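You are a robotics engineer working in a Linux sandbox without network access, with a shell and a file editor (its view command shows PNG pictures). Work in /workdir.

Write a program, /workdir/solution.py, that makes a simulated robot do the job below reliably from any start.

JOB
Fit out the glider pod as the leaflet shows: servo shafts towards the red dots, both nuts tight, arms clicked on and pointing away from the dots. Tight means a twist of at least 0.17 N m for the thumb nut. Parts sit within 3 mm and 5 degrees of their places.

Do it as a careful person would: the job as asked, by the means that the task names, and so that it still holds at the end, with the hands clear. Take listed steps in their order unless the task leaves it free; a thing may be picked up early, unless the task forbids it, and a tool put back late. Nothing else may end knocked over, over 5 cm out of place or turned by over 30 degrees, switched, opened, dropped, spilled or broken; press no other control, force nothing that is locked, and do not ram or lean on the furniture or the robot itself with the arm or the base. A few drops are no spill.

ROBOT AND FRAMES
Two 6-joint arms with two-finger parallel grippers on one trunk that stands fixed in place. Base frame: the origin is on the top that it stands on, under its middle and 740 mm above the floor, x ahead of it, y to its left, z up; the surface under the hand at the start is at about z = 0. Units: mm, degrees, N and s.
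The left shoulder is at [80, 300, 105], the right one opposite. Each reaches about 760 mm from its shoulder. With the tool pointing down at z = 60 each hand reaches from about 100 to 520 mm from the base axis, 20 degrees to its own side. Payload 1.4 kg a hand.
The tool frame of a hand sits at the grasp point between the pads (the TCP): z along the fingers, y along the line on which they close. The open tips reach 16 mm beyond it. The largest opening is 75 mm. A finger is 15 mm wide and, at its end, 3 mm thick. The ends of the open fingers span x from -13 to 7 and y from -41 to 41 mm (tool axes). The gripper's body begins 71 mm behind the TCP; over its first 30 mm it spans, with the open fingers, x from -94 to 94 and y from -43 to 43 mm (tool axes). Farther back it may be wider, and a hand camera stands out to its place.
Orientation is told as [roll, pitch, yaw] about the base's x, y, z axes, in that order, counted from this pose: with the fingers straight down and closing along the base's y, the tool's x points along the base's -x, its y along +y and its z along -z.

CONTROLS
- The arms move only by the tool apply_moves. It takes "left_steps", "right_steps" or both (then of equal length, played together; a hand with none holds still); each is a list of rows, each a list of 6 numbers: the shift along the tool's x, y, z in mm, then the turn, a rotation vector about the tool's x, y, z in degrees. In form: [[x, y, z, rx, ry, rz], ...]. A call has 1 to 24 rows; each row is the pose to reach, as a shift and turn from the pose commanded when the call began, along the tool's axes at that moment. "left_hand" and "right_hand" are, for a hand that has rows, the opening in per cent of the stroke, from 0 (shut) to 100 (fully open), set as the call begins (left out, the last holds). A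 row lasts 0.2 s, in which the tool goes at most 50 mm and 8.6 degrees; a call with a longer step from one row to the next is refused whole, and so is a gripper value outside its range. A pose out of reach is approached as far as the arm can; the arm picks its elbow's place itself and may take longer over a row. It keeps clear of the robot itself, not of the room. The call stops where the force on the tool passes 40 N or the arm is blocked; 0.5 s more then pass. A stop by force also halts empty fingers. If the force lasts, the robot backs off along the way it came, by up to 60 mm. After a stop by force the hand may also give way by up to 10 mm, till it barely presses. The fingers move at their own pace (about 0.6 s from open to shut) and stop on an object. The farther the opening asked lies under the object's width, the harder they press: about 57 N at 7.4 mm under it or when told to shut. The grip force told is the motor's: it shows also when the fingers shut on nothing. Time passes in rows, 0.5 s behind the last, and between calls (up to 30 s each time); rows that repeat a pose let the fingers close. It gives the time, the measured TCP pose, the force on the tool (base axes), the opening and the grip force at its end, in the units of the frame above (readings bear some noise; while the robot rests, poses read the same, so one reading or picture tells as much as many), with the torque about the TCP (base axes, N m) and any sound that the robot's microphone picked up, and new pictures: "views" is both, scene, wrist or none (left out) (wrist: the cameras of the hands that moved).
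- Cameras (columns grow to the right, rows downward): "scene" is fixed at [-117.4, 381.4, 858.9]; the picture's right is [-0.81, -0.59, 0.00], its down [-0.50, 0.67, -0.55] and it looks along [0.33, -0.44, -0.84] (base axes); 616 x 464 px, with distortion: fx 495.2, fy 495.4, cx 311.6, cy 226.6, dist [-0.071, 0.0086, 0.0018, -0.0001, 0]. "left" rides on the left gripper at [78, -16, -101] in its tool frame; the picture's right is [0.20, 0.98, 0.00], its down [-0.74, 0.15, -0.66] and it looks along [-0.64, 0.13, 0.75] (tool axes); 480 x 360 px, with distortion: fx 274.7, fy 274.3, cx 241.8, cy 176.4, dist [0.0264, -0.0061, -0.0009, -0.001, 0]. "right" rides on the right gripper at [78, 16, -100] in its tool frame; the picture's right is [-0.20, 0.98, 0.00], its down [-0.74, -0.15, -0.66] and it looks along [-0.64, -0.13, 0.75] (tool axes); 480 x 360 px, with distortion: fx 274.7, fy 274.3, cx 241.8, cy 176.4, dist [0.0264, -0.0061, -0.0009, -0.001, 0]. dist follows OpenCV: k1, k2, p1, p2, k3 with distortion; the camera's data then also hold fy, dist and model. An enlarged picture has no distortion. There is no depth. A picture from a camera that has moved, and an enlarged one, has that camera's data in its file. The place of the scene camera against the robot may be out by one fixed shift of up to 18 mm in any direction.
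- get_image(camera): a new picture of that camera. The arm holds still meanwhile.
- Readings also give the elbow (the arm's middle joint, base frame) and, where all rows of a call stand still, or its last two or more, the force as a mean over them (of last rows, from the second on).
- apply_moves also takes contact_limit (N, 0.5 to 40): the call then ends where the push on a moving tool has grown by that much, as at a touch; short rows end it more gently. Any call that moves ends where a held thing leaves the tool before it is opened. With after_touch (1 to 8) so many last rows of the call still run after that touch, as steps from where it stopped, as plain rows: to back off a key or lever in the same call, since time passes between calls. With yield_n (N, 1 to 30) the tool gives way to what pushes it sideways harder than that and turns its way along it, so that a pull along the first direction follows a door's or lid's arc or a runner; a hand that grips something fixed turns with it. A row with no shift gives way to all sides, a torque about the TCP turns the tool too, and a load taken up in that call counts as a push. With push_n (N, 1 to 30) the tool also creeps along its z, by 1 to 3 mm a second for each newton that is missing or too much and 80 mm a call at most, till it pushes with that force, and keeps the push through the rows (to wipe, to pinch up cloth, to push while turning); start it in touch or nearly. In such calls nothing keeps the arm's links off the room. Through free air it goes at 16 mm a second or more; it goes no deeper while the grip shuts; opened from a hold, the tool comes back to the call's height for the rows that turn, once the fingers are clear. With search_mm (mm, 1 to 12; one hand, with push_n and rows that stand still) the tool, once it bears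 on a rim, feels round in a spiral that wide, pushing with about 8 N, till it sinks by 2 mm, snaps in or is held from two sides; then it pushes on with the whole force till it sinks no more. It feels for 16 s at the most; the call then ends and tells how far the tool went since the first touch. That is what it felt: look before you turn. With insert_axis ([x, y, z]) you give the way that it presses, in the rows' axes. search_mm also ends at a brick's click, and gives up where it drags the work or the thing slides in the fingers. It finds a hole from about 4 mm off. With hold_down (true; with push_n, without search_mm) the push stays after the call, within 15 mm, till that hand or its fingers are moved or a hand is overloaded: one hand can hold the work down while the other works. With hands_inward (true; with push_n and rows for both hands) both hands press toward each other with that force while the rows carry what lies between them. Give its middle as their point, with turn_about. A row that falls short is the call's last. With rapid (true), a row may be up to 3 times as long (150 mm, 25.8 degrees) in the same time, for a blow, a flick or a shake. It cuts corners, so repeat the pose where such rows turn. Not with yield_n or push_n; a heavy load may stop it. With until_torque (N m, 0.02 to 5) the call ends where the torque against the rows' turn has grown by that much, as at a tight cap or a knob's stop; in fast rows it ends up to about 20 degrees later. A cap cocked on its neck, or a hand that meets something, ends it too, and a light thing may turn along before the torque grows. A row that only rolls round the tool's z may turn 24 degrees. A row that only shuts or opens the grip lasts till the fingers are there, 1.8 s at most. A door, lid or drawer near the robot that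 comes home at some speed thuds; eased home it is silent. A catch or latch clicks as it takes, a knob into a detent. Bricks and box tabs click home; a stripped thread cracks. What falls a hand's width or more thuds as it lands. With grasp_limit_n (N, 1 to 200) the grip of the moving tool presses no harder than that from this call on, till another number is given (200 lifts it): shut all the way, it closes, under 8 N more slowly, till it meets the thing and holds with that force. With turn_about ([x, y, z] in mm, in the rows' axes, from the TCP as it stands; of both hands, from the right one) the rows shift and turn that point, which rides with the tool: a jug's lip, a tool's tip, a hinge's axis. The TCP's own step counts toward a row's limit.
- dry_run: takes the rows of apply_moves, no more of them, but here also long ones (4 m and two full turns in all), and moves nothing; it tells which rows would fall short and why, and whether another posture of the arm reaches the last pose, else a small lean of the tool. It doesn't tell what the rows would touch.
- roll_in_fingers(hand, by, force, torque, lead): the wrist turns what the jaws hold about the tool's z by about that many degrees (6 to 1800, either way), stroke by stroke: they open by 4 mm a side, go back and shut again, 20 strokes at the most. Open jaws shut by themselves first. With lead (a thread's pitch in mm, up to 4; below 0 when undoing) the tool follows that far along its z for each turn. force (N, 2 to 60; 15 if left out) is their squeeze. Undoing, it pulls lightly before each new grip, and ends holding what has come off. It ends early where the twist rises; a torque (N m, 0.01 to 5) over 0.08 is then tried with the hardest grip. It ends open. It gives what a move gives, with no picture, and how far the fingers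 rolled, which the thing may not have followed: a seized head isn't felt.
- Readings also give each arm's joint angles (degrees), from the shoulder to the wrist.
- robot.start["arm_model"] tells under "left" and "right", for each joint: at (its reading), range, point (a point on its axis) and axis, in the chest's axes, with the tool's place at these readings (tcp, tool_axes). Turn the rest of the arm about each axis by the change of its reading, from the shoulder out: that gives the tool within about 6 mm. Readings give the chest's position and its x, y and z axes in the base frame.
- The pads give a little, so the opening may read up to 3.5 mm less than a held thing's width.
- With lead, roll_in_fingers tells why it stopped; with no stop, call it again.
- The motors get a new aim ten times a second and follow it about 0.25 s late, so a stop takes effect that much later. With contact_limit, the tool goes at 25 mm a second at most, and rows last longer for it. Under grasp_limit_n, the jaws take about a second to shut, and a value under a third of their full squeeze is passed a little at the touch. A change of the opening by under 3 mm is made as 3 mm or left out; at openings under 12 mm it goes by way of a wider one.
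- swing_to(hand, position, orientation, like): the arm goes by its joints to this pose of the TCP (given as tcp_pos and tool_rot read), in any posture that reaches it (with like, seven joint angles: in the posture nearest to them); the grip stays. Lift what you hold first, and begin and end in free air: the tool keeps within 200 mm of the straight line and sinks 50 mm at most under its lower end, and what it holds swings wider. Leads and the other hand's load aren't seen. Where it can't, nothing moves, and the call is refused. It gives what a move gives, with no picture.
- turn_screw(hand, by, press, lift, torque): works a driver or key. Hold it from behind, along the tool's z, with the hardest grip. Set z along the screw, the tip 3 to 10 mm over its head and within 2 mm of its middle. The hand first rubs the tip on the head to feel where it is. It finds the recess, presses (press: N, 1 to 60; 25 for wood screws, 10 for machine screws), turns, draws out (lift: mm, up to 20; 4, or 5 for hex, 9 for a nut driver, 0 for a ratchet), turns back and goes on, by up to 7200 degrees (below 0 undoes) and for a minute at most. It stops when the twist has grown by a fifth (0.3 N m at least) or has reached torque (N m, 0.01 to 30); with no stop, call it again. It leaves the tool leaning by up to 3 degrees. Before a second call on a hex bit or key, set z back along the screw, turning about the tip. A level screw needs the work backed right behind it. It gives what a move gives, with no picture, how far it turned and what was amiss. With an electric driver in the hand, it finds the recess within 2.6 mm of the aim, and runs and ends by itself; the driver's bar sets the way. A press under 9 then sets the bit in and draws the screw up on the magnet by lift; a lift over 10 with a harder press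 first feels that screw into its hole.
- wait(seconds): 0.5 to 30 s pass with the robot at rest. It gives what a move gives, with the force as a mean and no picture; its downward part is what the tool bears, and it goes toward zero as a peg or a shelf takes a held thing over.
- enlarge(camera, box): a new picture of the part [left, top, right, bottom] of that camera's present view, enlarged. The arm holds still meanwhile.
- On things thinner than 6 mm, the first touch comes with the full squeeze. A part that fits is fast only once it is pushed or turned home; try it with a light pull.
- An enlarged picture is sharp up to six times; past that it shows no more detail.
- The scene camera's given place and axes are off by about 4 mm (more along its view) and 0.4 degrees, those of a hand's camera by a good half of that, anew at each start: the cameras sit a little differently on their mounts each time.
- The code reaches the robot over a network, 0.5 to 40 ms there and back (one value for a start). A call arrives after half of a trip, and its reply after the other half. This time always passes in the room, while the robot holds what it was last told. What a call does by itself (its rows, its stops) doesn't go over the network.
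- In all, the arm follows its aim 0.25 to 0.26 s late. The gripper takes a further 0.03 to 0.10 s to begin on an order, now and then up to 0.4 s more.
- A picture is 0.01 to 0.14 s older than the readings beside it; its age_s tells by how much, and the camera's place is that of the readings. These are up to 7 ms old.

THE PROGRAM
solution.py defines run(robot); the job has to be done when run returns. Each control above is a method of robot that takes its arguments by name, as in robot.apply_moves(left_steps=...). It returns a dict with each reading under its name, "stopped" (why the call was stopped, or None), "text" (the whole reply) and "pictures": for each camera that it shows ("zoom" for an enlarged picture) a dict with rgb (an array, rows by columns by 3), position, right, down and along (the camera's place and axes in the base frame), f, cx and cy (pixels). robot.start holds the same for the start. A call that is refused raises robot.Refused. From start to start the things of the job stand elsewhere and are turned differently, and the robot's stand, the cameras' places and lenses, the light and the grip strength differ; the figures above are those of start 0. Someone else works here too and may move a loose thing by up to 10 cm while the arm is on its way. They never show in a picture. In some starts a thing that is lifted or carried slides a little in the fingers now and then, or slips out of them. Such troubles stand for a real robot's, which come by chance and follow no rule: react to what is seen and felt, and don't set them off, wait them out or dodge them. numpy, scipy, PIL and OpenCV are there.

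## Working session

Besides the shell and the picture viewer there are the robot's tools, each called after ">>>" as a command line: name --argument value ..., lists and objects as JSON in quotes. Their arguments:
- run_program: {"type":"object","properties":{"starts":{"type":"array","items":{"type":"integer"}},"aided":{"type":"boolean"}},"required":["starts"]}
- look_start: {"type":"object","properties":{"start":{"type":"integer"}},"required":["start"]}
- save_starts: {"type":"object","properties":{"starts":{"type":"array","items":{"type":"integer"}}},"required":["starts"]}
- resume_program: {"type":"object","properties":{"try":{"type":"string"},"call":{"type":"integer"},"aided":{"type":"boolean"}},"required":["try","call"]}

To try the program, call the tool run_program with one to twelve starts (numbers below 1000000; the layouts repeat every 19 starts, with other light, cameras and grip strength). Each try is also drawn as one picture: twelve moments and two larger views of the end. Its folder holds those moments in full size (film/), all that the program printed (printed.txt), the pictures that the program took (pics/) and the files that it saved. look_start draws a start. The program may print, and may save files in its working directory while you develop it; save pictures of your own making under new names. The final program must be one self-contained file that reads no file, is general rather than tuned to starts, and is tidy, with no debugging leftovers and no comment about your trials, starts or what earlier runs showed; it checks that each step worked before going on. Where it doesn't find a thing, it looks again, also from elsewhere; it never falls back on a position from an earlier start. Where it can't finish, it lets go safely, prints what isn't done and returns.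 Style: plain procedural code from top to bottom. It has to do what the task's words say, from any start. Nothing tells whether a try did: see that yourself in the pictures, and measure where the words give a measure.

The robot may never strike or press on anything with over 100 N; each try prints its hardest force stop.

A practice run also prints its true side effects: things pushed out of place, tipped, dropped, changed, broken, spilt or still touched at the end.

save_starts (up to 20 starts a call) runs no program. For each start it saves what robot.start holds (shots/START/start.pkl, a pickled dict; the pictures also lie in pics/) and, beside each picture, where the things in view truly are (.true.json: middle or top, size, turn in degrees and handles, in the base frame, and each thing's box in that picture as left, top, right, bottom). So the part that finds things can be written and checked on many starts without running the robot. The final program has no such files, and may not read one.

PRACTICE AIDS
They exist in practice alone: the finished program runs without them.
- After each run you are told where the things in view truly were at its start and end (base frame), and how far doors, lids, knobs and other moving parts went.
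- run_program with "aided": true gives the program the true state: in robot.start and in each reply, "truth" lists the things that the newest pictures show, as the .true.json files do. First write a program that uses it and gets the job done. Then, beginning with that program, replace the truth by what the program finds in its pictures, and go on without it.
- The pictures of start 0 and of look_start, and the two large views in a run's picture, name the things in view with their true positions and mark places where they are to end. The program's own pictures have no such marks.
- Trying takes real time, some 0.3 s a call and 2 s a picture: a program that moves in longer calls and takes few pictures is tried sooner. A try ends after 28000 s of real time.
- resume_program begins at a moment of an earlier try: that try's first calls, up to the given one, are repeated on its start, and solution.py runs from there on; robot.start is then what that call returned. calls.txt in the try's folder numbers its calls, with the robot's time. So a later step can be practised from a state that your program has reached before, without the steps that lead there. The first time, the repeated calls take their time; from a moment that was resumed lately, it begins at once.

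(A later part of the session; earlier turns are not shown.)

```bash
cd /workdir && cat src/c_vision.py src/d_motion.py
```

```text
# ---------------------------------------------------------------- fitting outlines to pictures

def pixels(view, points):
    """Where points, given in the camera's frame, lie in its picture."""
    depth = np.maximum(points[..., 2], 1.0)
    x, y = points[..., 0] / depth, points[..., 1] / depth
    k1, k2, p1, p2, _ = view.dist
    r2 = np.minimum(x * x + y * y, 2.0)
    grow = 1 + k1 * r2 + k2 * r2 * r2
    u = x * grow + 2 * p1 * x * y + p2 * (r2 + 2 * x * x)
    v = y * grow + 2 * p2 * x * y + p1 * (r2 + 2 * y * y)
    return np.stack([view.fx * u + view.cx, view.fy * v + view.cy], -1)


def new_view(picture, camera):
    return SimpleNamespace(
        rgb=picture["rgb"].astype(np.float32), camera=camera, fx=picture["f"], fy=picture.get("fy", picture["f"]),
        cx=picture["cx"], cy=picture["cy"], dist=np.asarray(picture.get("dist", np.zeros(5)), float), hidden=None)


def in_sight(view, uv, border=3):
    """Which of these pixels lie in the picture and are not covered by the hand."""
    rows, columns = view.rgb.shape[:2]
    u, v = uv[..., 0], uv[..., 1]
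    inside = (u > border) & (u < columns - 1 - border) & (v > border) & (v < rows - 1 - border)
    if view.hidden is not None:
        inside &= ~view.hidden[np.clip(v, 0, rows - 1).astype(int), np.clip(u, 0, columns - 1).astype(int)]
    return inside


def covered_by_hand(view, tool, width):
    """The part of the picture that the fingers and the gripper's body cover."""
    hulls = [[(x, y, z) for x in (-62, 4) for y in (-70, 70) for z in (-58, -100)]]
    for side in (-1, 1):
        sections = finger_sections(width, side)
        hulls += [np.vstack(pair) for pair in zip(sections, sections[1:])]
    mask = np.zeros(view.rgb.shape[:2], np.uint8)
    for hull in hulls:
        corners = cv2.convexHull(pixels(view, carried(inv(view.camera) @ tool, hull)).astype(np.int32))
        cv2.fillConvexPoly(mask, corners, 1)
    return cv2.dilate(mask, np.ones((round(view.fx / 110) * 2 + 1,) * 2, np.uint8)) > 0


def behind(points, eye, solids):
    """Which points are hidden from the eye by one of the solids."""
    hidden = np.zeros(len(points), bool)
    for pose, half in solids:
        start, end = carried(inv(pose), points), carried(inv(pose), eye)
        way = np.where(abs(end - start) < 1e-6, 1e-6, end - start)
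        one, other = (0.7 - half - start) / way, (half - 0.7 - start) / way
        enter, leave = np.minimum(one, other).max(1), np.maximum(one, other).min(1)
        hidden |= (enter < leave) & (leave > 0) & (enter < 1)
    return hidden


def edge_places(view, outline, pose):
    """The outline's points as the view sees them: in the thing's frame, in pixels, the way inward and pixels per mm."""
    to_camera = inv(view.camera) @ pose
    eye = inv(to_camera)[:3, 3]
    points, along, inward = outline[:, 0:3].copy(), outline[:, 3:6], outline[:, 6:9]
    facing = ((eye - points) * inward).sum(1) < 0
    points[:, 2] = np.where(facing, outline[:, 9], points[:, 2])
    seen = carried(to_camera, points)
    uv = pixels(view, seen)
    tangent = pixels(view, carried(to_camera, points + 0.1 * along)) - uv
    across = tangent[:, ::-1] * (1, -1) / np.maximum(norm(tangent, axis=1), 1e-9)[:, None]
    zoom = ((pixels(view, carried(to_camera, points + 0.1 * inward)) - uv) * across).sum(1) / 0.1
    return points, uv, across * np.sign(zoom)[:, None], abs(zoom)


def visible_part(view, outline, pose, solids):
    points, uv, _, zoom = edge_places(view, outline, pose)
    depth = carried(inv(view.camera) @ pose, points)[:, 2]
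    clear = ~behind(carried(pose, points), view.camera[:3, 3], solids)
    return outline[clear & in_sight(view, uv) & (depth > 20) & (zoom * depth > 0.25 * view.fx)]


def find_edges(view, uv, across, colours, reach):
    """How far inward from each pixel, within its reach, the colour changes most as expected; and by how much."""
    steps = np.linspace(-1, 1, 25)[None] * reach[:, None]
    half = np.maximum(0.9, reach / 10)[:, None]
    sideways = across[:, ::-1] * (1, -1)
    change = 0
    for sign in (1, -1):
        for lane in (-1, 0, 1):
            at = (uv + lane * sideways)[:, None] + across[:, None] * (steps + sign * half)[..., None]
            samples = cv2.remap(view.rgb, at.astype(np.float32), None, cv2.INTER_LINEAR, borderMode=cv2.BORDER_REPLICATE)
            change = change + sign * samples / 3
    rise = np.where(colours.any(1)[:, None], np.einsum("nsc,nc->ns", change, colours), norm(change, axis=2) / 2)
    favoured = rise * (1 - 0.4 * np.linspace(-1, 1, 25) ** 2)
    peak = np.zeros(rise.shape, bool)
    peak[:, 1:-1] = (rise[:, 1:-1] >= rise[:, :-2]) & (rise[:, 1:-1] >= rise[:, 2:])
    best = np.clip(np.argmax(np.where(peak, favoured, -1e9), 1), 1, 23)
    row = np.arange(len(uv))
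    before, top, after = rise[row, best - 1], rise[row, best], rise[row, best + 1]
    fine = np.clip(0.5 * (before - after) / np.minimum(before - 2 * top + after, -1e-6), -1, 1)
    return steps[row, best] + fine * reach / 12, np.where(peak[row, best], top, 0)


def fit(views, outline, guess, spread, reach, solids=(), pivot=np.eye(4)):
    """Moves a thing from its guessed pose till its outline lies on the edges in the views.

    spread tells how far it may be off along and about the axes of the pivot (a pose in its own frame), and
    reach (mm) how far edges are looked for at first. Points behind the solids are left out.
    Gives the pose, the share of the points in sight that found their edge, and their number.
    """
    pose, stiffness = guess, 1 / np.asarray(spread, float) ** 2
    reaches = [reach * 0.6 ** k for k in range(9) if reach * 0.6 ** k > 0.9] + [0.8, 0.8]
    nudges = [pivot @ shifted(*step) @ inv(pivot) for step in np.eye(6) * 0.01]
    parts = [visible_part(view, outline, guess, solids) for view in views]
    for reach in reaches:
        slopes, misses, scales = [], [], []
        for view, part in zip(views, parts):
            if not len(part):
                continue
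            points, uv, across, zoom = edge_places(view, part, pose)
            span = np.maximum(reach * zoom, 2.0)
            offset, rise = find_edges(view, uv, across, part[:, 10:13], span)
            good = (rise > 9) & in_sight(view, uv)
            to_camera = inv(view.camera) @ pose
            moved = [((pixels(view, carried(to_camera @ nudge, points)) - uv) * across).sum(1) / 0.01 for nudge in nudges]
            slopes.append(np.array(moved).T[good])
            misses.append(offset[good])
            scales.append(span[good] / 4)
        if sum(map(len, misses)) < 6:
            return SimpleNamespace(pose=guess, share=0.0, hits=0)
        slopes, misses, scales = np.vstack(slopes), np.concatenate(misses), np.concatenate(scales)
        strayed, step = as_step(inv(guess @ pivot) @ pose @ pivot), np.zeros(6)
        for soften in (3, 2, 1.3, 1, 1):
            weights = 1 / (1 + ((misses - slopes @ step) / (scales * soften)) ** 2) ** 2 / scales ** 2
            step = np.linalg.solve(slopes.T @ (slopes * weights[:, None]) + np.diag(stiffness),
                                   slopes.T @ (weights * misses) - stiffness * strayed)
        pose = pose @ pivot @ shifted(*step) @ inv(pivot)
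    hits = int((abs(misses - slopes @ step) < 1.5 * scales).sum())
    return SimpleNamespace(pose=pose, share=hits / sum(map(len, parts)), hits=hits)


# ---------------------------------------------------------------- spotting things in a picture

def on_plane(view, uv, height):
    """Where the lines of sight through these pixels meet a level plane."""
    matrix = np.array([[view.fx, 0, view.cx], [0, view.fy, view.cy], [0, 0, 1]])
    flat = cv2.undistortPoints(np.asarray(uv, float).reshape(-1, 1, 2), matrix, view.dist)[:, 0]
    rays = np.c_[flat, np.ones(len(flat))] @ view.camera[:3, :3].T
    return view.camera[:3, 3] + rays * ((height - view.camera[2, 3]) / np.minimum(rays[:, 2], -0.05))[:, None]


def whiteness(rgb):
    return rgb.min(2)


def redness(rgb):
    return (rgb[..., 0] - rgb[..., 1]) / (rgb[..., 0] + rgb[..., 1] + 20)


def brassiness(rgb):
    return (rgb[..., 0] - rgb[..., 2]) / (rgb[..., 0] + rgb[..., 2] + 20)


def patches(view, measure, levels, height, size):
    """The poses on the table under level patches or holes of this length and width."""
    values, found = measure(cv2.GaussianBlur(view.rgb, (0, 0), 0.7)), []
    for level in levels:
        for contour in cv2.findContours((values > level).astype(np.uint8), cv2.RETR_LIST, cv2.CHAIN_APPROX_SIMPLE)[0]:
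            if cv2.contourArea(contour) < 25 or not in_sight(view, contour[:, 0], 0).all():
                continue
            (x, y), sides, angle = cv2.minAreaRect(on_plane(view, contour, height)[:, :2].astype(np.float32))
            pose = shifted(x, y, rz=angle if sides[0] > sides[1] else angle + 90)
            fitting = (abs(np.sort(sides)[::-1] - size) < 2 + 0.25 * np.array(size)).all()
            if fitting and norm(view.camera[:2, 3] - (x, y)) < 450 and all(apart(pose, other) > 2 for other in found):
                found.append(pose)
    return found


# How each kind shows: a measure of colour, its levels, the patch's height and size, and the thing's poses from there.
WHITE_LEVELS = (190, 160, 130, 100, 220)
MARKS = {
    "pod": (whiteness, (100, 70, 130), DECK, (40.6, 20.6),
            [shifted(rz=turn) @ shifted(y=y) for turn in (0, 180) for y in POCKETS]),
    "servo": (whiteness, WHITE_LEVELS, 39, (19, 16), [shifted(rz=turn) @ shifted(8) for turn in (0, 90, 180, 270)]),
    "frame": (redness, (0.3,), 18, (41, 20), [shifted(0, y, 16, rz=90) for y in POCKETS]),
    "nut": (brassiness, (0.3, 0.12, 0.5), 11, (26, 23), [shifted()]),
    "arm": (whiteness, WHITE_LEVELS, 24, (34, 14), [shifted(z=16, rz=turn) @ shifted(10.5) for turn in (0, 180)]),
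    "battery": (whiteness, WHITE_LEVELS, 29, (42, 18), [shifted()]),
}


def spot(view, kind, spread=(4, 4, 3, 0.7, 0.7, 8)):
    """The fits of this kind's outline at all patches that could belong to it."""
    measure, levels, height, size, offsets = MARKS[kind]
    found = []
    for patch in patches(view, measure, levels, height, size):
        fits = [fit([view], OUTLINES[kind], patch @ offset, spread, 4,
                    [(patch @ offset @ pose, half) for pose, half in SOLIDS[kind]]) for offset in offsets]
        found.append(max(fits, key=lambda one: one.hits * one.share))
    return found


# ---------------------------------------------------------------- moving

CLEAR_HEIGHT = 98   # what the fingers and their load stay above on the way
FIXTURES = [solid((-50, 50), (-50, 50), (0, 100)), solid((-25, 25), (-25, 25), (0, 900)),
            solid((0, 110), (250, 350), (0, 110)), solid((0, 110), (-350, -250), (0, 110))]
BODY = np.array([(x, y, z) for x in np.linspace(-94, 94, 9) for y in (-43, 0, 43) for z in (-71, -101)])
CELL, MAP_CORNER, MAP_SHAPE = 4.0, np.array([-40.0, -640.0]), (200, 320)


class Unfinished(Exception):
    """The job can't be carried on."""


def on_map(grid, points):
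    cells = np.round((np.asarray(points)[..., :2] - MAP_CORNER) / CELL).astype(int)
    return grid[np.clip(cells[..., 0], 0, MAP_SHAPE[0] - 1), np.clip(cells[..., 1], 0, MAP_SHAPE[1] - 1)]


def solids_of(things):
    return [(thing.pose @ pose, half) for thing in things if thing.state != "doubtful" for pose, half in SOLIDS[thing.kind]]


def hand_points(width, held=None):
    """Points all over the gripper and what it holds, in the tool frame."""
    points = [BODY] + [finger_sections(width, side)[:5].reshape(-1, 3) for side in (-1, 1)]
    if held:
        corners = np.array([(x, y, z) for x in (-1, 0, 1) for y in (-1, 1) for z in (-1, 1)])
        points += [carried(held.in_hand @ pose, corners * half) for pose, half in SOLIDS[held.kind]]
    return np.vstack(points)


def clearance(job, points, apart_from=None):
    """How far the nearest of these points is from the things, the robot's fixed parts and the leaning leaflet."""
    least = on_map(job.leaflet_distance, points - 0.45 * points[:, 2:] * (1, 0, 0)).min()
    for pose, half in FIXTURES + solids_of(t for t in job.things if t is not apart_from and t.state != "held"):
        beyond = abs(carried(inv(pose), points)) - half
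        least = min(least, (norm(np.maximum(beyond, 0), axis=1) + np.minimum(beyond.max(1), 0)).min())
    return least


def act(job, hand, rows, opening=None, **options):
    """One call of apply_moves; the opening is in mm."""
    if opening is not None:
        options[hand.name + "_hand"] = float(np.clip(opening / 0.75, 0, 100))
    options[hand.name + "_steps"] = [[float(value) for value in row] for row in rows]
    reply = job.robot.apply_moves(**options)
    take_readings(hand, reply)
    job.heard += [line for line in reply["text"].splitlines() if line.strip().startswith("heard")]
    return reply


def stand(job, hand, rows, opening=None, **options):
    return act(job, hand, np.zeros((rows, 6)), opening, **options)


def trace(job, hand, corners, pace, opening=None, **options):
    """Goes from the first of these poses, where it is, through the others, at most so many mm a row. Tells whether it got to their end."""
    poses = corners[:1]
    for corner in corners[1:]:
        last, step = poses[-1], as_step(inv(poses[-1]) @ corner)
        count = int(max(norm(step[:3]) / pace, norm(step[3:]) / 7.2)) + 1
        poses += [last @ shifted(*step * (k + 1) / count) for k in range(count)]
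    for first in range(0, len(poses) - 1, 24):
        rows = [as_step(inv(poses[first]) @ pose) for pose in poses[first + 1:first + 25]]
        if act(job, hand, rows, opening, **options)["stopped"]:
            return False
    return True


def glide(job, hand, target, pace=12, **options):
    """Takes the true tool straight to a near pose."""
    return trace(job, hand, [true_tool(hand), target], pace, **options)


def rise(job, hand, height, pace=6):
    """Takes the tool straight up, or with a height below 0 down."""
    return glide(job, hand, raised(true_tool(hand), height), pace)


def follow(job, hand, path, opening=None, **options):
    """Goes through joint angles row by row."""
    return trace(job, hand, [chain(hand, joints)[0] for joints in [hand.joints] + path], 48, opening, **options)


def lifted(hand, pose, height=CLEAR_HEIGHT):
    """The joint angles over a pose with hand and load above a height; the tool leans out where the wrist needs it."""
    azimuth = np.radians(bearing(hand, pose[:3, 3]))
    points = hand_points(hand.width, hand.held)
    for lean in range(0, 50, 5):
        leaned = turned_about(carried(pose, (0, 0, 35)), (lean * np.sin(azimuth), -lean * np.cos(azimuth), 0)) @ pose
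        joints = solve(hand, raised(leaned, max(0, height - carried(leaned, points)[:, 2].min())), 1.5)
        if joints is not None:
            return joints
    return None


def posed(hand, joints):
    posture = chain(hand, joints)
    return true_pose(hand, posture, posture[0])


def between(hand, start, end):
    """Joint angles row by row from one posture to another, with a soft start and end."""
    poses = [chain(hand, start + (end - start) * share)[0] for share in np.linspace(0, 1, 7)]
    steps = np.array([as_step(inv(a) @ b) for a, b in zip(poses, poses[1:])])
    count = int(6 * max(norm(steps[:, :3], axis=1).max() / 34, norm(steps[:, 3:], axis=1).max() / 6.2)) + 1
    shares = np.linspace(0, 1, count + 1)[1:]
    return [start + (end - start) * (share - 0.04 * np.sin(2 * np.pi * share)) for share in shares]


def route(job, hand, end):
    """Joint angles row by row: those that lead up, and those that lead across by the freest way and down to the end."""
    points, best = hand_points(75, hand.held), None
    for height, drawn_in in ((0, False), (0, True), (25, False), (25, True)):
        ends = [lifted(hand, posed(hand, joints), CLEAR_HEIGHT + height) for joints in (hand.joints, end)]
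        if ends[0] is None or ends[1] is None:
            continue
        if drawn_in:
            ends[1:1] = [np.r_[joints[0], 0, 100, 70, 90, joints[5]] for joints in ends]
        across = [joints for a, b in zip(ends, ends[1:]) for joints in between(hand, a, b)]
        room = min(clearance(job, carried(posed(hand, joints), points)) for joints in across)
        if best is None or room > best[0] + 3:
            best = room, between(hand, hand.joints, ends[0]), across + between(hand, ends[-1], end)
        if room > 12:
            break
    if best is None:
        raise Unfinished("the %s arm finds no way" % hand.name)
    return best[1:]


def travel(job, hand, end, opening=None):
    """Takes the arm over everything to these joint angles; the fingers move once they are clear. Tells whether it got there."""
    if end is None:
        return False
    up, onward = route(job, hand, end)
    if opening is None or len(up) < 2 and abs(up[0] - hand.joints).max() < 1:
        return follow(job, hand, up + onward, opening)
    return follow(job, hand, up) and follow(job, hand, onward, opening)


def station(hand, inward, radius, height, roll):
    """A pose with the fingers down, by its bearing from the arm's base and its roll, both counted inward."""
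    return (shifted(*hand.points[0][:2], height, rz=-hand.side * inward) @ shifted(radius + 44, rz=-hand.side * roll)
            @ shifted(-44) @ DOWN)


def park(job, hand):
    end = solve(hand, station(hand, -25, 190, 145, 0))
    if abs(hand.joints - end).max() > 8:
        travel(job, hand, end)
```

```bash
cd /workdir && cat src/e_find.py src/f_handle.py
```

```text
# ---------------------------------------------------------------- looking

STATIONS = [(0, 270, 150, 0), (-20, 170, 150, -50), (20, 170, 150, -50), (40, 270, 150, -50), (60, 270, 150, 0),
            (70, 170, 150, 100), (20, 170, 150, 50), (-20, 170, 150, 100)]


def look(job, hand, point=None, half=40):
    """The view of the hand's camera and, with a point, the part within half mm of it enlarged."""
    take_readings(hand, job.robot.wait(seconds=0.5))
    tool = true_tool(hand)
    views = [new_view(job.robot.get_image(camera=hand.name)["pictures"][hand.name], tool @ hand.mount)]
    if point is not None:
        seen = carried(inv(views[0].camera), point)
        size = np.clip(half * views[0].fx / max(seen[2], 50), 30, 150) * np.array([4 / 3, 1])
        middle = np.clip(pixels(views[0], seen), size, np.array(views[0].rgb.shape[1::-1]) - 1 - size)
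        box = [int(value) for value in (*(middle - size), *(middle + size))]
        views.append(new_view(job.robot.enlarge(camera=hand.name, box=box)["pictures"]["zoom"], views[0].camera))
    for view in views:
        view.hidden = covered_by_hand(view, tool, hand.width)
        view.hand, view.posture, view.read = hand, chain(hand, hand.joints), hand.read
    return views


def find_mount(job, hand):
    """Finds where the camera sits on the gripper from the open fingers in its pictures."""
    views = []
    for inward, radius, height, roll in STATIONS[:3]:
        travel(job, hand, solve(hand, station(hand, inward, radius, height, roll)), opening=75)
        views += look(job, hand, carried(true_tool(hand), (0, 0, 0)), 45)
    for view in views:
        view.camera, view.hidden = hand.mount, None
    fingers = fit(views, finger_outline(hand.width), np.eye(4), (4, 4, 5, 0.3, 0.3, 0.3), 7)
    if fingers.share < 0.4:
        raise Unfinished("the %s camera doesn't show the fingers" % hand.name)
    hand.mount = inv(fingers.pose) @ hand.mount


def survey(job, hand, turned=0):
    """Views of the table from all stations."""
    views = []
    for inward, radius, height, roll in STATIONS:
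        if travel(job, hand, solve(hand, station(hand, inward + turned, radius, height, roll)), opening=4):
            views += look(job, hand)
    park(job, hand)
    return views


# ---------------------------------------------------------------- the pod as the arms' common measure

def new_thing(kind, pose, state):
    """A thing that is doubtful, loose, held or fitted."""
    return SimpleNamespace(kind=kind, pose=pose, state=state, score=0, in_hand=None, tried=[])


def forget(job, thing):
    job.things = [other for other in job.things if other is not thing]


def landmarks(job):
    """The outline of the pod with all that is fitted to it."""
    rows = []
    for thing in job.things:
        if thing.state == "fitted":
            part, place = OUTLINES[thing.kind].copy(), inv(job.pod.pose) @ thing.pose
            part[:, 9] += place[2, 3]
            part[:, 0:3] = carried(place, part[:, 0:3])
            part[:, 3:9] = (part[:, 3:9].reshape(-1, 3) @ place[:3, :3].T).reshape(-1, 6)
            rows.append(part)
    return np.vstack(rows)


def note_sighting(job, view, pod_seen):
    """Keeps where the hand was for a view that showed the pod at this pose."""
    tool = job.pod.pose @ inv(pod_seen) @ view.camera @ inv(view.hand.mount)
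    view.hand.sightings = view.hand.sightings[-24:] + [(view.posture, view.read, tool)]


def refresh(views):
    """Gives the views the camera poses that the arms' errors, as now known, lead to."""
    for view in views:
        view.camera = true_pose(view.hand, view.posture, view.read) @ view.hand.mount


def relocate(job, views, reach=3.0):
    """Corrects the hand's true pose by where its views show the pod. Tells whether they do."""
    hand = views[0].hand
    pod = fit(views, landmarks(job), job.pod.pose, (2, 2, 2, 0.5, 0.5, 0.5), reach, solids_of(job.things),
              inv(job.pod.pose) @ true_tool(hand))
    if pod.share < 0.55 or pod.hits < 60:
        return False
    note_sighting(job, views[0], pod.pose)
    hand.patch = job.pod.pose @ inv(pod.pose) @ hand.patch
    refresh(views)
    if hand.held:
        hand.held.pose = true_tool(hand) @ hand.held.in_hand
    return True


def pods_in(views):
    """For each view that shows the pod, the view and the pod's pose in it."""
    found = []
    for view in views:
        fits = [one for one in spot(view, "pod", (10, 10, 15, 4, 4, 8)) if one.share > 0.7 and one.hits > 100]
        if fits:
            found.append((view, max(fits, key=lambda one: one.hits).pose))
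    return found


def find_pod(job, views):
    found = pods_in(views)
    if not found:
        return False
    first = found[0][1]
    x, y, _, _, _, turn = np.median([as_step(inv(levelled(first)) @ levelled(pose)) for _, pose in found], 0)
    job.pod = new_thing("pod", shifted(*first[:2, 3], rz=yaw_of(first)) @ shifted(x, y, rz=turn), "fitted")
    job.things.append(job.pod)
    for view, pose in found:
        note_sighting(job, view, pose)
    return True


def measure_arm(job, hand):
    """Shows the pod to the hand's camera in several postures and works out the arm's errors from that."""
    views = []
    calibrate(hand)
    for along, roll, lean in ((60, -55, 0), (-40, -90, 0), (0, -20, 20), (-60, 15, 0), (40, 55, 0), (80, 90, 15), (0, 30, 0)):
        point = carried(job.pod.pose, (0, along * hand.side, 128))
        azimuth = bearing(hand, point)
        pose = shifted(*point, rz=azimuth) @ shifted(ry=-lean) @ shifted(rz=-hand.side * roll) @ DOWN
        if travel(job, hand, lifted(hand, pose, 110), opening=75):
            views += look(job, hand)
            for view, seen in pods_in(views[-1:]):
                if apart(seen, job.pod.pose) < 40:
                    note_sighting(job, view, seen)
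                    calibrate(hand)
    if len(hand.sightings) < 3:
        raise Unfinished("the %s camera doesn't find the pod" % hand.name)
    park(job, hand)
    return views


# ---------------------------------------------------------------- the loose things and the room between them

# The share of its outline that must show: to be sure of a thing from afar, and to know it again from near.
SURE = {"servo": 0.66, "frame": 0.75, "battery": 0.88, "nut": 0.68, "arm": 0.85}
KNOWN = {"servo": 0.54, "frame": 0.62, "battery": 0.75, "nut": 0.5, "arm": 0.64}


def table_colour(rgb):
    red, green, blue = rgb.transpose(2, 0, 1)
    return (green > 1.07 * red + 2) & (green > 1.05 * blue) & (red > 0.45 * green)


def map_table(job, views):
    """Maps how far each place on the table is from anything that stands there, and from the leaflet."""
    cells = np.indices(MAP_SHAPE).transpose(1, 2, 0) * CELL + MAP_CORNER
    cells = np.dstack([cells, np.zeros(MAP_SHAPE)])
    for view in views:
        seen = carried(inv(view.camera), cells)
        uv = pixels(view, seen).astype(np.float32)
        shown = (seen[..., 2] > 50) & (norm(seen, axis=2) < 600) & in_sight(view, uv)
        rgb = cv2.remap(cv2.GaussianBlur(view.rgb, (0, 0), 1.0), uv, None, cv2.INTER_LINEAR)
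        job.free |= shown & table_colour(rgb)
        job.bright |= shown & (rgb[..., 0] > 135)
    job.free_distance = CELL * cv2.distanceTransform(job.free.astype(np.uint8), cv2.DIST_L2, 3)
    pod_x, pod_y = job.pod.pose[:2, 3]
    sheet = job.bright & ~job.free & (cells[..., 0] > pod_x + 170) & (abs(cells[..., 1] - pod_y) < 300)
    sheet = cv2.morphologyEx(sheet.astype(np.uint8), cv2.MORPH_CLOSE, np.ones((3, 3), np.uint8))
    sheet = cv2.morphologyEx(sheet, cv2.MORPH_OPEN, np.ones((7, 13), np.uint8))
    if sheet.any():
        cv2.fillConvexPoly(sheet, cv2.convexHull(cv2.findNonZero(sheet)), 1)
        job.leaflet_distance = CELL * cv2.distanceTransform(1 - np.maximum.accumulate(sheet), cv2.DIST_L2, 3)


def notice(job, views):
    """Adds the loose things that the views show to those known."""
    for view in views:
        for kind in SURE:
            for one in spot(view, kind):
                if one.share < SURE[kind] - 0.14 or one.hits < 0.45 * len(OUTLINES[kind]):
                    continue
                same = [t for t in job.things if t.kind == kind and apart(t.pose, one.pose) < 16]
                if not same:
                    same = [new_thing(kind, one.pose, "doubtful")]
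                    job.things += same
                thing, score = same[0], one.hits * one.share / norm(view.camera[:3, 3] - one.pose[:3, 3])
                if thing.state == "doubtful" and one.share > SURE[kind]:
                    thing.state, thing.score = "loose", 0
                if thing.state in ("doubtful", "loose") and score > thing.score:
                    thing.pose, thing.score = levelled(one.pose), score


def take_stock(job):
    """Finds the pod, measures both arms against it, and finds the parts."""
    views = []
    for hand in job.hands:
        find_mount(job, hand)
        views += survey(job, hand)
    if not find_pod(job, views):
        views += [view for hand in job.hands for view in survey(job, hand, 12)]
        if not find_pod(job, views):
            raise Unfinished("the pod is not to be seen")
    for hand in job.hands:
        views += measure_arm(job, hand)
    refresh(views)
    map_table(job, views)
    notice(job, views)


# ---------------------------------------------------------------- choosing a grip

# For each kind: the tool's turn on it, its width there, the fingertips' height on it and how little that grip is liked.
GRIPS = {
    "servo": [(0, 20, 29.5, 0), (180, 20, 29.5, 1), (90, 54, 20, 3), (270, 54, 20, 3)],
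    "frame": [(0, 56, -1, 0), (180, 56, -1, 0)],
    "nut": [(turn, 24, 4.5, 0) for turn in range(0, 360, 20)],
    "arm": [(0, 11.6, 3.5, 0)],
    "battery": [(0, 29, 19, 0), (180, 29, 19, 0), (90, 52, 19, 3), (270, 52, 19, 3)],
}
COUNTS = {"servo": 3, "frame": 1, "nut": 2, "arm": 3, "battery": 1}
HEIGHTS = {"servo": 46, "frame": 4, "nut": 13, "arm": 10, "battery": 29}
DEPTHS = {"servo": 27, "frame": 17, "nut": 12.5, "arm": 4.5, "battery": 16}   # from the first touch to its place
FLAT = ("nut", "arm", "battery")   # one view can't tell their depth from their tilt: both are kept unless they have slid
TURNS = {"servo": [0], "frame": [0, 180], "nut": range(0, 360, 20), "arm": [0], "battery": [0, 180]}


def goals(pod):
    """The leaflet's steps: each part's kind and its pose on the pod."""
    steps = [("servo", shifted(0, y, DECK - 27.1)) for y in POCKETS] + [("frame", shifted(z=DECK + 2.2, rz=90))]
    steps += [("nut", shifted(0, y, DECK + 6.1)) for y in STUDS] + [("arm", shifted(10.1, y, DECK + 14.5)) for y in POCKETS]
    return [(kind, pod @ pose) for kind, pose in steps + [("battery", shifted(0, BAY, DECK - 16, rz=90))]]


def grips_for(kind):
    grips = []
    for turn, width, height, cost in GRIPS[kind]:
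        for lean in (0, 12, -12, 24, -24, 34):
            pose = shifted(z=height + 0.08 * abs(lean), rz=turn) @ shifted(ry=-lean) @ shifted(z=15) @ DOWN
            grips.append(SimpleNamespace(pose=pose, turn=turn, lean=lean, width=width, opening=min(75, width + 20),
                                         over=HEIGHTS[kind] - height + 8, cost=cost + abs(lean) / 5))
    return sorted(grips, key=lambda grip: grip.cost)


def reaches(hand, tool, lift, margin):
    return solve(hand, raised(tool, lift), margin) is not None and solve(hand, tool, margin + 1) is not None


def pick_cost(job, hand, thing, pose, grip, margin=2.5):
    """How awkward it is to take the thing at this pose with this grip; infinite where it can't be done."""
    tool = pose @ grip.pose
    if not reaches(hand, tool, grip.over, margin):
        return np.inf
    points = carried(tool, hand_points(grip.opening))
    room = clearance(job, points, thing)
    low = points[points[:, 2] < 10]
    clutter = max(0, 8 - on_map(job.free_distance, low).min()) if len(low) else 0
    return np.inf if room < 1 else grip.cost + 0.8 * max(0, 10 - room) + 0.5 * clutter


def fitting_pose(job, hand, thing, goal, grip, margin=2.5):
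    """The goal, turned as the thing's shape allows, that this hand and grip reach best; or None."""
    if thing.kind == "nut" and grip.lean or thing.kind == "servo" and grip.width > 20:
        return None
    poses = [goal @ shifted(rz=turn) for turn in TURNS[thing.kind]]
    poses.sort(key=lambda pose: abs(wrapped(yaw_of(pose @ grip.pose @ DOWN) - bearing(hand, goal[:3, 3]))))
    tool = poses[0] @ grip.pose
    if reaches(hand, tool, max(DEPTHS[thing.kind] + 6, grip.over), margin) and clearance(job, carried(tool, BODY)) > 5:
        return poses[0]
    return None


def free_places(job, thing, middle):
    """Places on the table with room for the thing, the nearest to a middle first."""
    places = np.array([(x, y, 0) for x in range(90, 480, 15) for y in range(-420, 421, 15)], float)
    places = places[on_map(job.free_distance, places) > (30 if thing.kind == "nut" else 40)]
    chosen = []
    for place in places[np.argsort(norm(places - middle, axis=1))]:
        if all(norm(place - other) > 40 for other in chosen) and clearance(job, place[None] + (0, 0, 10), thing) > 42:
            chosen.append(place)
    return chosen[:20]


def plan(job, thing, goal):
    """How to take the thing: hand, grip and the pose to bring it to, which is the goal or a place to grip it anew."""
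    holds = [(hand, grip) for hand in job.hands for grip in grips_for(thing.kind)]
    first = [(pick_cost(job, hand, thing, thing.pose, grip) + 3 * thing.tried.count((hand.name, grip.turn, grip.lean)), hand, grip)
             for hand, grip in holds]
    first = sorted((one for one in first if one[0] < np.inf), key=lambda one: one[0])
    for cost, hand, grip in first:
        pose = fitting_pose(job, hand, thing, goal, grip)
        if pose is not None:
            return SimpleNamespace(thing=thing, hand=hand, grip=grip, pose=pose, final=True, cost=cost)
    if not first or thing.kind in ("arm", "frame"):
        return None
    second = [(hand, grip) for hand, grip in holds if not grip.lean and fitting_pose(job, hand, thing, goal, grip, 4) is not None]
    for place in free_places(job, thing, (thing.pose[:3, 3] + goal[:3, 3]) / 2 - (60, 0, 0)):
        for cost, hand, grip in first[:3]:
            for roll in (0, 45, -45, 90, -90):
                pose = shifted(*place, rz=bearing(hand, place) + roll - yaw_of(grip.pose @ DOWN))
                if pick_cost(job, hand, thing, pose, grip, 4) < grip.cost + 3 and any(
                        pick_cost(job, other, thing, pose, hold, 7) < 3.5 for other, hold in second):
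                    return SimpleNamespace(thing=thing, hand=hand, grip=grip, pose=pose, final=False, cost=cost + 20)
    return None


# ---------------------------------------------------------------- picking up and putting down

def middle_of(thing):
    return carried(thing.pose, (0, 0, 0.7 * HEIGHTS[thing.kind]))


def find_again(job, hand, thing):
    """Looks closely at a loose thing and corrects its pose. Tells whether it is where it was thought to be."""
    views = look(job, hand, middle_of(thing), 75 if thing.kind == "frame" else 38)
    guesses = [(thing.pose, 4), (thing.pose, 8)]
    guesses += [(levelled(one.pose), 2) for one in spot(views[0], thing.kind)
                if apart(one.pose, thing.pose) < 10 and abs(yaw_of(inv(one.pose) @ thing.pose)) % 180 < 15]
    fits = [fit(views, OUTLINES[thing.kind], guess, (5, 5, 4, 0.05, 0.05, 8), reach, solids_of([thing]))
            for guess, reach in guesses]
    best = max(fits, key=lambda one: one.hits)
    if best.share > KNOWN[thing.kind] and best.hits > 0.5 * len(OUTLINES[thing.kind]):
        thing.pose, thing.state, thing.score = levelled(best.pose), "loose", np.inf
        return True
    forget(job, thing)
    notice(job, views[:1])
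    return False


def find_held(hand, views):
    """Corrects how the held thing sits in the fingers. Tells whether it is there."""
    thing = hand.held
    views = [SimpleNamespace(**{**vars(view), "hidden": None}) for view in views]
    pivot = inv(thing.in_hand) @ shifted(z=10)
    tries = [((3, 0.6, 3, 0.7, 4, 0.7), 2.5, 4), ((4, 1, 4, 1, 8, 2), 6, 99)]
    if thing.kind in FLAT:
        tries = [((1, 1, 0.02, 0.1, 0.05, 4), 2.5, 1.2), ((3, 1, 3, 0.3, 4, 4), 3, 4), ((4, 1, 4, 1, 8, 4), 6, 99)]
    for spread, reach, shift in tries:
        one = fit(views, OUTLINES[thing.kind], thing.pose, spread, reach, solids_of([thing]), pivot)
        if one.share > KNOWN[thing.kind] - 0.12 and norm(one.pose[:3, 3] - thing.pose[:3, 3]) < shift:
            thing.pose, thing.in_hand = one.pose, inv(true_tool(hand)) @ one.pose
            return True
    return False


def holding(hand, grip):
    return grip.width - 5 < hand.width < grip.width + 3


def hover(job, hand, tool, grip):
    """Takes the other arm out of the way and this open hand high over a pose. Tells whether it got there."""
    for other in job.hands:
        if other is not hand:
            park(job, other)
    calibrate(hand)
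    return travel(job, hand, lifted(hand, tool), grip.opening)


def come_near(job, hand, tool, grip):
    """Takes the fingers to just above what they are to grip at this pose. Tells whether they got there."""
    over = solve(hand, raised(tool, grip.over), 1)
    return over is not None and follow(job, hand, between(hand, hand.joints, over))


def grasp(job, hand, tool, grip):
    """Lowers the fingers to this pose and shuts them, anew if they end too high or too low. Tells whether they hold."""
    glide(job, hand, raised(tool, 5), 8)
    for _ in range(4):
        glide(job, hand, raised(tool, 1), 3)
        stand(job, hand, 1, 0)
        found = holding(hand, grip)
        if found and abs(true_tool(hand)[2, 3] - tool[2, 3]) < 2:
            return True
        stand(job, hand, 1, grip.opening)
        if not found:
            break
    rise(job, hand, grip.over + 6)
    return False


def pick(job, way):
    """Takes the thing and lifts it a little. Tells whether the hand holds it."""
    thing, hand, grip = way.thing, way.hand, way.grip
    if not hover(job, hand, thing.pose @ grip.pose, grip) or not find_again(job, hand, thing):
        return False
    for _ in range(3):
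        if not come_near(job, hand, thing.pose @ grip.pose, grip) or not find_again(job, hand, thing):
            return False
        if apart(true_tool(hand), thing.pose @ grip.pose) < 3:
            break
    way.origin, tool = thing.pose, thing.pose @ grip.pose
    if not grasp(job, hand, tool, grip):
        return False
    thing.state, thing.in_hand, hand.held = "held", inv(true_tool(hand)) @ thing.pose, thing
    thing.in_hand[1, 3] = 0
    gripped_at = true_tool(hand)[2, 3]
    glide(job, hand, raised(tool, grip.over + 2), 6)
    if true_tool(hand)[2, 3] < gripped_at + 4:   # it is fast to something
        let_go(job, hand, grip)
        return False
    return holding(hand, grip) and find_held(hand, look(job, hand, middle_of(thing), 45))


def let_go(job, hand, grip):
    """Opens the fingers and takes them up off the thing."""
    if hand.held:
        hand.held.state, hand.held = "loose", None
    stand(job, hand, 1, grip.width + 12)
    rise(job, hand, grip.over + 8)


def put_down(job, way, pose):
    """Sets the held thing down at this pose."""
    thing, hand = way.thing, way.hand
    if not travel(job, hand, solve(hand, raised(pose @ way.grip.pose, way.grip.over), 0.5)) or not holding(hand, way.grip):
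        return
    find_held(hand, look(job, hand, middle_of(thing), 45))
    tool = pose @ inv(thing.in_hand)
    glide(job, hand, raised(tool, 5), 6)
    glide(job, hand, raised(tool, -4), 2)
    let_go(job, hand, way.grip)
    thing.pose = levelled(thing.pose)
    find_again(job, hand, thing)
```

```bash
cd /workdir && cat src/g_fit.py src/h_main.py src/x_dev.py src/x_exp.py
```

```text
# ---------------------------------------------------------------- fitting the parts

PITCH, TIGHT = 0.8, 0.3   # of the thumb nuts, in mm and N m
# How far over its place a part stands when the fingers have brought it in, how far at most, and the push that gets it there.
ENTERED = {"servo": (1.8, 6, 10), "frame": (1.8, 5, 10), "nut": (6.5, 7.5, 6), "arm": (2.2, 2.2, 8), "battery": (2, 6, 10)}


def line_up(job, hand, pose):
    """Brings the held thing down to a pose close over the pod, by sight of both. Tells whether it could see them."""
    located, thing = False, hand.held
    stops = [shifted(z=height) for height in (8, 4, 2, 0, 0, 0)]
    if thing.kind == "frame":   # it hides the pod, which is therefore looked at from beside
        stops.insert(0, shifted(-55, 0, 10))
    for stop in stops:
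        glide(job, hand, stop @ pose @ inv(thing.in_hand), 8)
        views = look(job, hand, middle_of(thing), 45)
        if not find_held(hand, views):
            return False
        located |= relocate(job, views)
        miss = as_step(inv(pose) @ thing.pose)
        if stop[2, 3] < 4 and norm(miss[:2]) < 0.6 and abs(miss[3:]).max() < 0.6:
            break
    return located


def height_over(way):
    return way.thing.pose[2, 3] - way.pose[2, 3]


def push(job, hand, force, **options):
    """Presses straight down with this force."""
    return stand(job, hand, 8, push_n=force, insert_axis=(-true_tool(hand)[2, :3]).tolist(), **options)


def ease_off(job, hand):
    """Takes the push off what the tool bears on."""
    for _ in range(6):
        force = stand(job, hand, 2)[hand.name + "_ft_force"][2]
        if force < 3:
            break
        rise(job, hand, force, 4)


def snapped(job):
    return any("snap" in sound or "click" in sound for sound in job.heard)


def click_on(job, hand):
    """Pushes the arm onto its shaft, ever harder, till it snaps. Tells whether it did."""
    for force in (14, 20, 26, 32):
        if not snapped(job):
            push(job, hand, force)
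    ease_off(job, hand)
    return snapped(job)


def enter(job, way):
    """Lowers the part into its place, feeling for it where it keeps landing on a rim. Tells whether it went in."""
    hand, kind = way.hand, way.thing.kind
    snug, slack, force = ENTERED[kind]
    for attempt in range(5):
        if not holding(hand, way.grip) or not line_up(job, hand, raised(way.pose, DEPTHS[kind] + 2)):
            return False
        job.heard = []
        rise(job, hand, snug - 5.5 - height_over(way), 2.5)
        if height_over(way) > snug:
            push(job, hand, force)
        if height_over(way) > slack and attempt:
            push(job, hand, force, search_mm=4)
        ease_off(job, hand)
        if snapped(job) and kind == "arm" or height_over(way) < slack and (kind != "arm" or click_on(job, hand)):
            return holding(hand, way.grip)
        rise(job, hand, DEPTHS[kind] + 12 - height_over(way), 4)
    return False


def roll_range(hand, tool):
    """How far the tool can roll from this pose, backward and forward."""
    limits = []
    for step in (-5, 5):
        angle = 0
        while abs(angle) < 80 and solve(hand, tool @ shifted(rz=angle + step), 3) is not None:
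            angle += step
        limits.append(angle)
    return limits


def roll_of(hand, tool):
    return yaw_of(inv(tool) @ true_tool(hand))


def roll_to(job, hand, tool, angle, **options):
    """Rolls about the axis of this pose to an angle from it. Tells whether it got there."""
    start = roll_of(hand, tool)
    angles = np.linspace(start, angle, int(abs(angle - start) / 7) + 2)[1:]
    path = [solve(hand, tool @ shifted(rz=one), 0) for one in angles]
    return follow(job, hand, [joints for joints in path if joints is not None], **options)


def twist(job, hand, turn):
    """Rolls the tool by a few degrees. Gives the torque against it."""
    return act(job, hand, [(0, 0, 0, 0, 0, turn)] * 4)[hand.name + "_moment"][2]


def screw_down(job, way):
    """Turns the nut that the hand holds on its stud, stroke by stroke. Tells whether it got tight."""
    hand, height = way.hand, height_over(way)
    back, forth = roll_range(hand, raised(way.pose, height / 2) @ way.grip.pose)
    hand.held, way.thing.state, idle = None, "loose", []
    for _ in range(3600 // (forth - back) + 2):
        tool = raised(way.pose, height) @ way.grip.pose
        start = roll_of(hand, tool)
        free = roll_to(job, hand, raised(tool, -1), forth, until_torque=0.15)
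        if free:
            idle.append(twist(job, hand, 1))
        while not free and roll_of(hand, tool) < forth and holding(hand, way.grip):
            if twist(job, hand, 3) > np.median(idle or [0.1]) + TIGHT:
                return True
        height = max(0, height - PITCH * (roll_of(hand, tool) - start) / 360)
        stand(job, hand, 1, way.grip.width + 10)
        roll_to(job, hand, tool, back)
        glide(job, hand, tool @ shifted(rz=back))
        stand(job, hand, 1, 0)
        if not holding(hand, way.grip):
            break
    return False


def in_place(job, hand, thing, goal):
    """Looks how a part lies on the pod, if need be from several sides. Tells whether that is as it should."""
    play, tilt = 1.5 if thing.kind == "battery" else 0.1, 0.1 if thing.kind in FLAT else 2
    tool = true_tool(hand)
    for turn in (0, 25, -25):
        if turn and not travel(job, hand, lifted(hand, tool @ shifted(rz=turn))):
            continue
        thing.pose = goal
        views = look(job, hand, carried(goal, (0, 0, HEIGHTS[thing.kind])), 45)
        relocate(job, views)
        one = fit(views, OUTLINES[thing.kind], goal, (play, play, 3, tilt, tilt, 3), 3, solids_of(job.things))
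        thing.pose, miss = one.pose, as_step(inv(goal) @ one.pose)
        if one.share > KNOWN[thing.kind] - 0.05 and norm(miss[:2]) < 2.8 and abs(miss[2]) < 2.2 and abs(miss[3:]).max() < 4:
            return True
    return False


def tighten_again(job, way):
    """Takes hold of a nut on its stud anew and turns it on. Tells whether it is tight and in its place."""
    thing, hand, tool = way.thing, way.hand, way.pose @ way.grip.pose
    if not hover(job, hand, tool, way.grip) or not come_near(job, hand, raised(tool, 5), way.grip):
        return False
    relocate(job, look(job, hand, middle_of(thing), 45))
    thing.pose = raised(way.pose, np.clip(height_over(way), 0, 6))
    if not grasp(job, hand, thing.pose @ way.grip.pose, way.grip):
        return False
    tight = screw_down(job, way)
    let_go(job, hand, way.grip)
    return in_place(job, hand, thing, way.pose) and tight


def install(job, way):
    """Takes the held part to the pod and makes it fast. Tells whether it is in its place."""
    thing, hand = way.thing, way.hand
    if not travel(job, hand, lifted(hand, raised(way.pose, DEPTHS[thing.kind]) @ inv(thing.in_hand))) or not enter(job, way):
        return False
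    fast = thing.kind != "nut" or screw_down(job, way)
    let_go(job, hand, way.grip)
    if in_place(job, hand, thing, way.pose) and fast:
        return True
    return thing.kind == "nut" and (tighten_again(job, way) or tighten_again(job, way))


# ---------------------------------------------------------------- the job

def choose(job, kind, goal):
    """The best way to bring a loose part of this kind to the goal; where there is none, it looks around anew."""
    for turned in (6, -10, 14, None):
        loose = [thing for thing in job.things if thing.kind == kind and thing.state == "loose"]
        doubtful = [thing for thing in job.things if thing.kind == kind and thing.state == "doubtful"]
        for things in ([thing for thing in loose if apart(thing.pose, goal) < 20], loose, doubtful):
            ways = [way for way in (plan(job, thing, goal) for thing in things) if way]
            if ways:
                return min(ways, key=lambda way: way.cost)
        if turned is not None:
            views = [view for hand in job.hands for view in survey(job, hand, turned)]
            map_table(job, views)
            notice(job, views)
    raise Unfinished("no %s is to be found within reach" % kind)


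def empty_hand(job, way):
    """Sets down what is still in the fingers, or forgets what has left them."""
    thing, hand = way.thing, way.hand
    for _ in range(2):
        if hand.held and holding(hand, way.grip):
            put_down(job, way, way.origin)
    if hand.held and holding(hand, way.grip):
        raise Unfinished("the %s can't be set down" % thing.kind)
    if hand.held:
        forget(job, thing)
        hand.held = None


def fit_part(job, kind, goal):
    """Brings one part to its place, by a stop on the table where it needs another grip. Gives the way that did it."""
    for _ in range(10):
        way = job.way = choose(job, kind, goal)
        way.thing.tried.append((way.hand.name, way.grip.turn, way.grip.lean))
        if pick(job, way):
            if not way.final:
                put_down(job, way, way.pose)
            elif install(job, way):
                way.thing.state = "fitted"
                return way
        empty_hand(job, way)
    raise Unfinished("the %s doesn't go into its place" % kind)


def fit_out(job):
    """Takes the leaflet's steps in their order."""
    nuts = []
    for kind, goal in goals(job.pod.pose):
        way = fit_part(job, kind, goal)
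        if kind == "nut":
            nuts.append(way)
        if kind == "nut" and len(nuts) == len(STUDS):   # the frame settles under the second nut, which may slacken the first
            if not tighten_again(job, nuts[0]) and not tighten_again(job, nuts[0]):
                raise Unfinished("the first nut doesn't stay tight")
            nuts[0].thing.state = "fitted"


def new_job(robot):
    return SimpleNamespace(
        robot=robot, hands=[new_hand(robot.start, name) for name in ("left", "right")], things=[], heard=[], way=None,
        free=np.zeros(MAP_SHAPE, bool), bright=np.zeros(MAP_SHAPE, bool), leaflet_distance=np.full(MAP_SHAPE, 500.0))


def run(robot):
    job = new_job(robot)
    try:
        take_stock(job)
        fit_out(job)
        print("The pod is fitted out.")
    except (Unfinished, robot.Refused) as trouble:
        fitted = [thing.kind for thing in job.things if thing.state == "fitted"]
        missing = ["%s (%d)" % (kind, count - fitted.count(kind)) for kind, count in COUNTS.items() if fitted.count(kind) < count]
        print("Stopped: %s. Not fitted: %s." % (trouble, ", ".join(missing)))
    for hand in job.hands:
        try:
            if hand.held:
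                empty_hand(job, job.way)
            park(job, hand)
        except (Unfinished, robot.Refused) as trouble:
            print("The %s hand stays where it is: %s." % (hand.name, trouble))


import pickle,time,sys,os
np.set_printoptions(precision=2,suppress=True,linewidth=200)
VIEWS=[];NCALL=[0];LAST={};FITS=[]
def say(*a): print(*[('%.2f'%x if isinstance(x,float) else x) for x in a],file=LOG,flush=True)
LOG=open('log.txt','w')
class Spy:
    def __init__(s,r): s.r=r;s.start=r.start;s.Refused=r.Refused
    def __getattr__(s,n):
        def f(**k):
            NCALL[0]+=1;rep=getattr(s.r,n)(**k)
            if 'truth' in rep and rep['truth']: LAST['truth']=rep['truth']
            if 't' in rep: LAST['reply']={a:b for a,b in rep.items() if a!='pictures'}
            extra=[l for l in rep['text'].split('\n') if not l.strip().startswith(('t:','left_','right_','chest','left joints allow','right joints allow','stops so far')) and l.strip()] if 't' in rep else []
            if rep.get('stopped') or extra: say('  #%d'%NCALL[0],n,'STOP' if rep.get('stopped') else '',rep.get('stopped') or '',' | '.join(extra)[:500])
            return rep
        return f
_look=look
def look(*a,**k):
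    v=_look(*a,**k);VIEWS.append([SimpleNamespace(**{**vars(x),'rgb':x.rgb.astype(np.uint8),'hand':x.hand.name}) for x in v])
    for x in v: x.index=len(VIEWS)-1
    return v
_fit=fit
def fit(views,outline,guess,spread,reach,solids=(),pivot=np.eye(4)):
    f=_fit(views,outline,guess,spread,reach,solids,pivot);who=sys._getframe(1).f_code.co_name
    if who not in('<listcomp>','spot','<genexpr>'):
        say('    v%d'%views[0].index,who,'sh',float(f.share),f.hits,as_step(inv(guess@pivot)@f.pose@pivot))
        FITS.append(dict(view=views[0].index,who=who,cams=[v.camera for v in views],outline=outline,guess=guess,spread=spread,reach=reach,solids=list(solids),pivot=pivot,pose=f.pose))
    return f
def dump(job):
    r=job.robot;job.robot=None;pickle.dump((VIEWS,FITS,job),open('views.pkl','wb'));job.robot=r
def checkpoint(job,*more):
    r=job.robot;job.robot=None;pickle.dump((job,more),open('ck_%d.pkl'%NCALL[0],'wb'));job.robot=r;say('CK',NCALL[0])
def restore(robot,run,call):
    job,more=pickle.load(open('/workdir/runs/%s/ck_%d.pkl'%(run,call),'rb'));job.robot=Spy(robot);NCALL[0]=call
    if 'left_tcp_pos' in robot.start: [take_readings(h,robot.start) for h in job.hands]
    return (job,*more)
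def state(hand,tag='',goal=None):
    r=LAST['reply'];h=hand.name
    say('  #%d'%NCALL[0],tag,'' if goal is None else as_step(inv(goal)@true_tool(hand)@(hand.held.in_hand if hand.held else np.eye(4))),'F',np.array(r[h+'_ft_force']),'M',np.array(r[h+'_moment']),'w',r[h+'_gripper_width'],r[h+'_grasp_force'],'t',r['t'])
def truth(name):
    for t in LAST.get('truth',[]):
        if name in t['name']: say('     truth',t['name'],t['centre'],t['yaw'],t['tilt'],t['foot_top_z'])
def spy(name,after):
    f=globals()[name]
    def g(*a,**k):
        r=f(*a,**k);after(r,*a,**k);return r
    globals()[name]=g
spy('twist',lambda r,job,hand,turn: say('    twist',turn,r,hand.width))
spy('choose',lambda w,job,kind,goal: say('WAY #%d'%NCALL[0],kind,w.hand.name,w.grip.width,w.grip.lean,w.final,w.thing.pose[:3,3],float(yaw_of(w.thing.pose))))
spy('pick',lambda r,job,w: state(w.hand,'pick %s'%r))
spy('line_up',lambda r,job,h,p: state(h,'lined %s'%r,p))
spy('push',lambda r,job,h,f,**k: state(h,'push %s %s'%(f,k or ''),LAST['goal']))
spy('enter',lambda r,job,w: state(w.hand,'enter %s'%r,w.pose))
spy('screw_down',lambda r,job,w: say('  screw',r))
spy('click_on',lambda r,job,h: state(h,'click %s'%r,LAST['goal']))
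spy('tighten_again',lambda r,job,w: say('  again',r))
_stand=stand
def stand(job,hand,rows,opening=None,**k):
    z=true_tool(hand)[2,3];r=_stand(job,hand,rows,opening,**k);fr=sys._getframe(1)
    if fr.f_code.co_name=='grasp' and opening==0: say('    shut dz',float(z-fr.f_locals['tool'][2,3]),as_step(inv(fr.f_locals['tool'])@true_tool(hand))[:3],hand.width)
    return r
spy('in_place',lambda r,job,h,t,g: say('  in_place',r,as_step(inv(g)@t.pose)))
spy('survey',lambda r,job,h,*a: say('  survey',h.name))
spy('take_stock',lambda r,job: (say('stock',[(t.kind+'?'*(t.state=='doubtful'),*np.round(t.pose[:2,3]).astype(int).tolist()) for t in job.things]),checkpoint(job)))
spy('fit_part',lambda r,job,k,g: (job.__dict__.setdefault('done',[]).append(r),checkpoint(job)))
_install=install
def install(job,way): LAST['goal']=way.pose;return _install(job,way)
_new_job=new_job
def new_job(robot):
    if RESUME:
        job=restore(robot,*RESUME)[0];job.heard=[]
    else: job=_new_job(Spy(robot))
    LAST['job']=job;return job
_take_stock=take_stock
def take_stock(job):
    if not RESUME: _take_stock(job)
_fit_part=fit_part
def fit_part(job,kind,goal):
    for w in getattr(job,'done',[]):
        if w.thing.kind==kind and apart(w.pose,goal)<15: return w
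    return _fit_part(job,kind,goal)
_tighten_again=tighten_again
def tighten_again(job,way): return any(w.thing.kind=='arm' for w in getattr(job,'done',[])) or _tighten_again(job,way)
_run=run
def run(robot):
    try: _run(robot)
    finally: dump(LAST['job']);say('END',NCALL[0])
```

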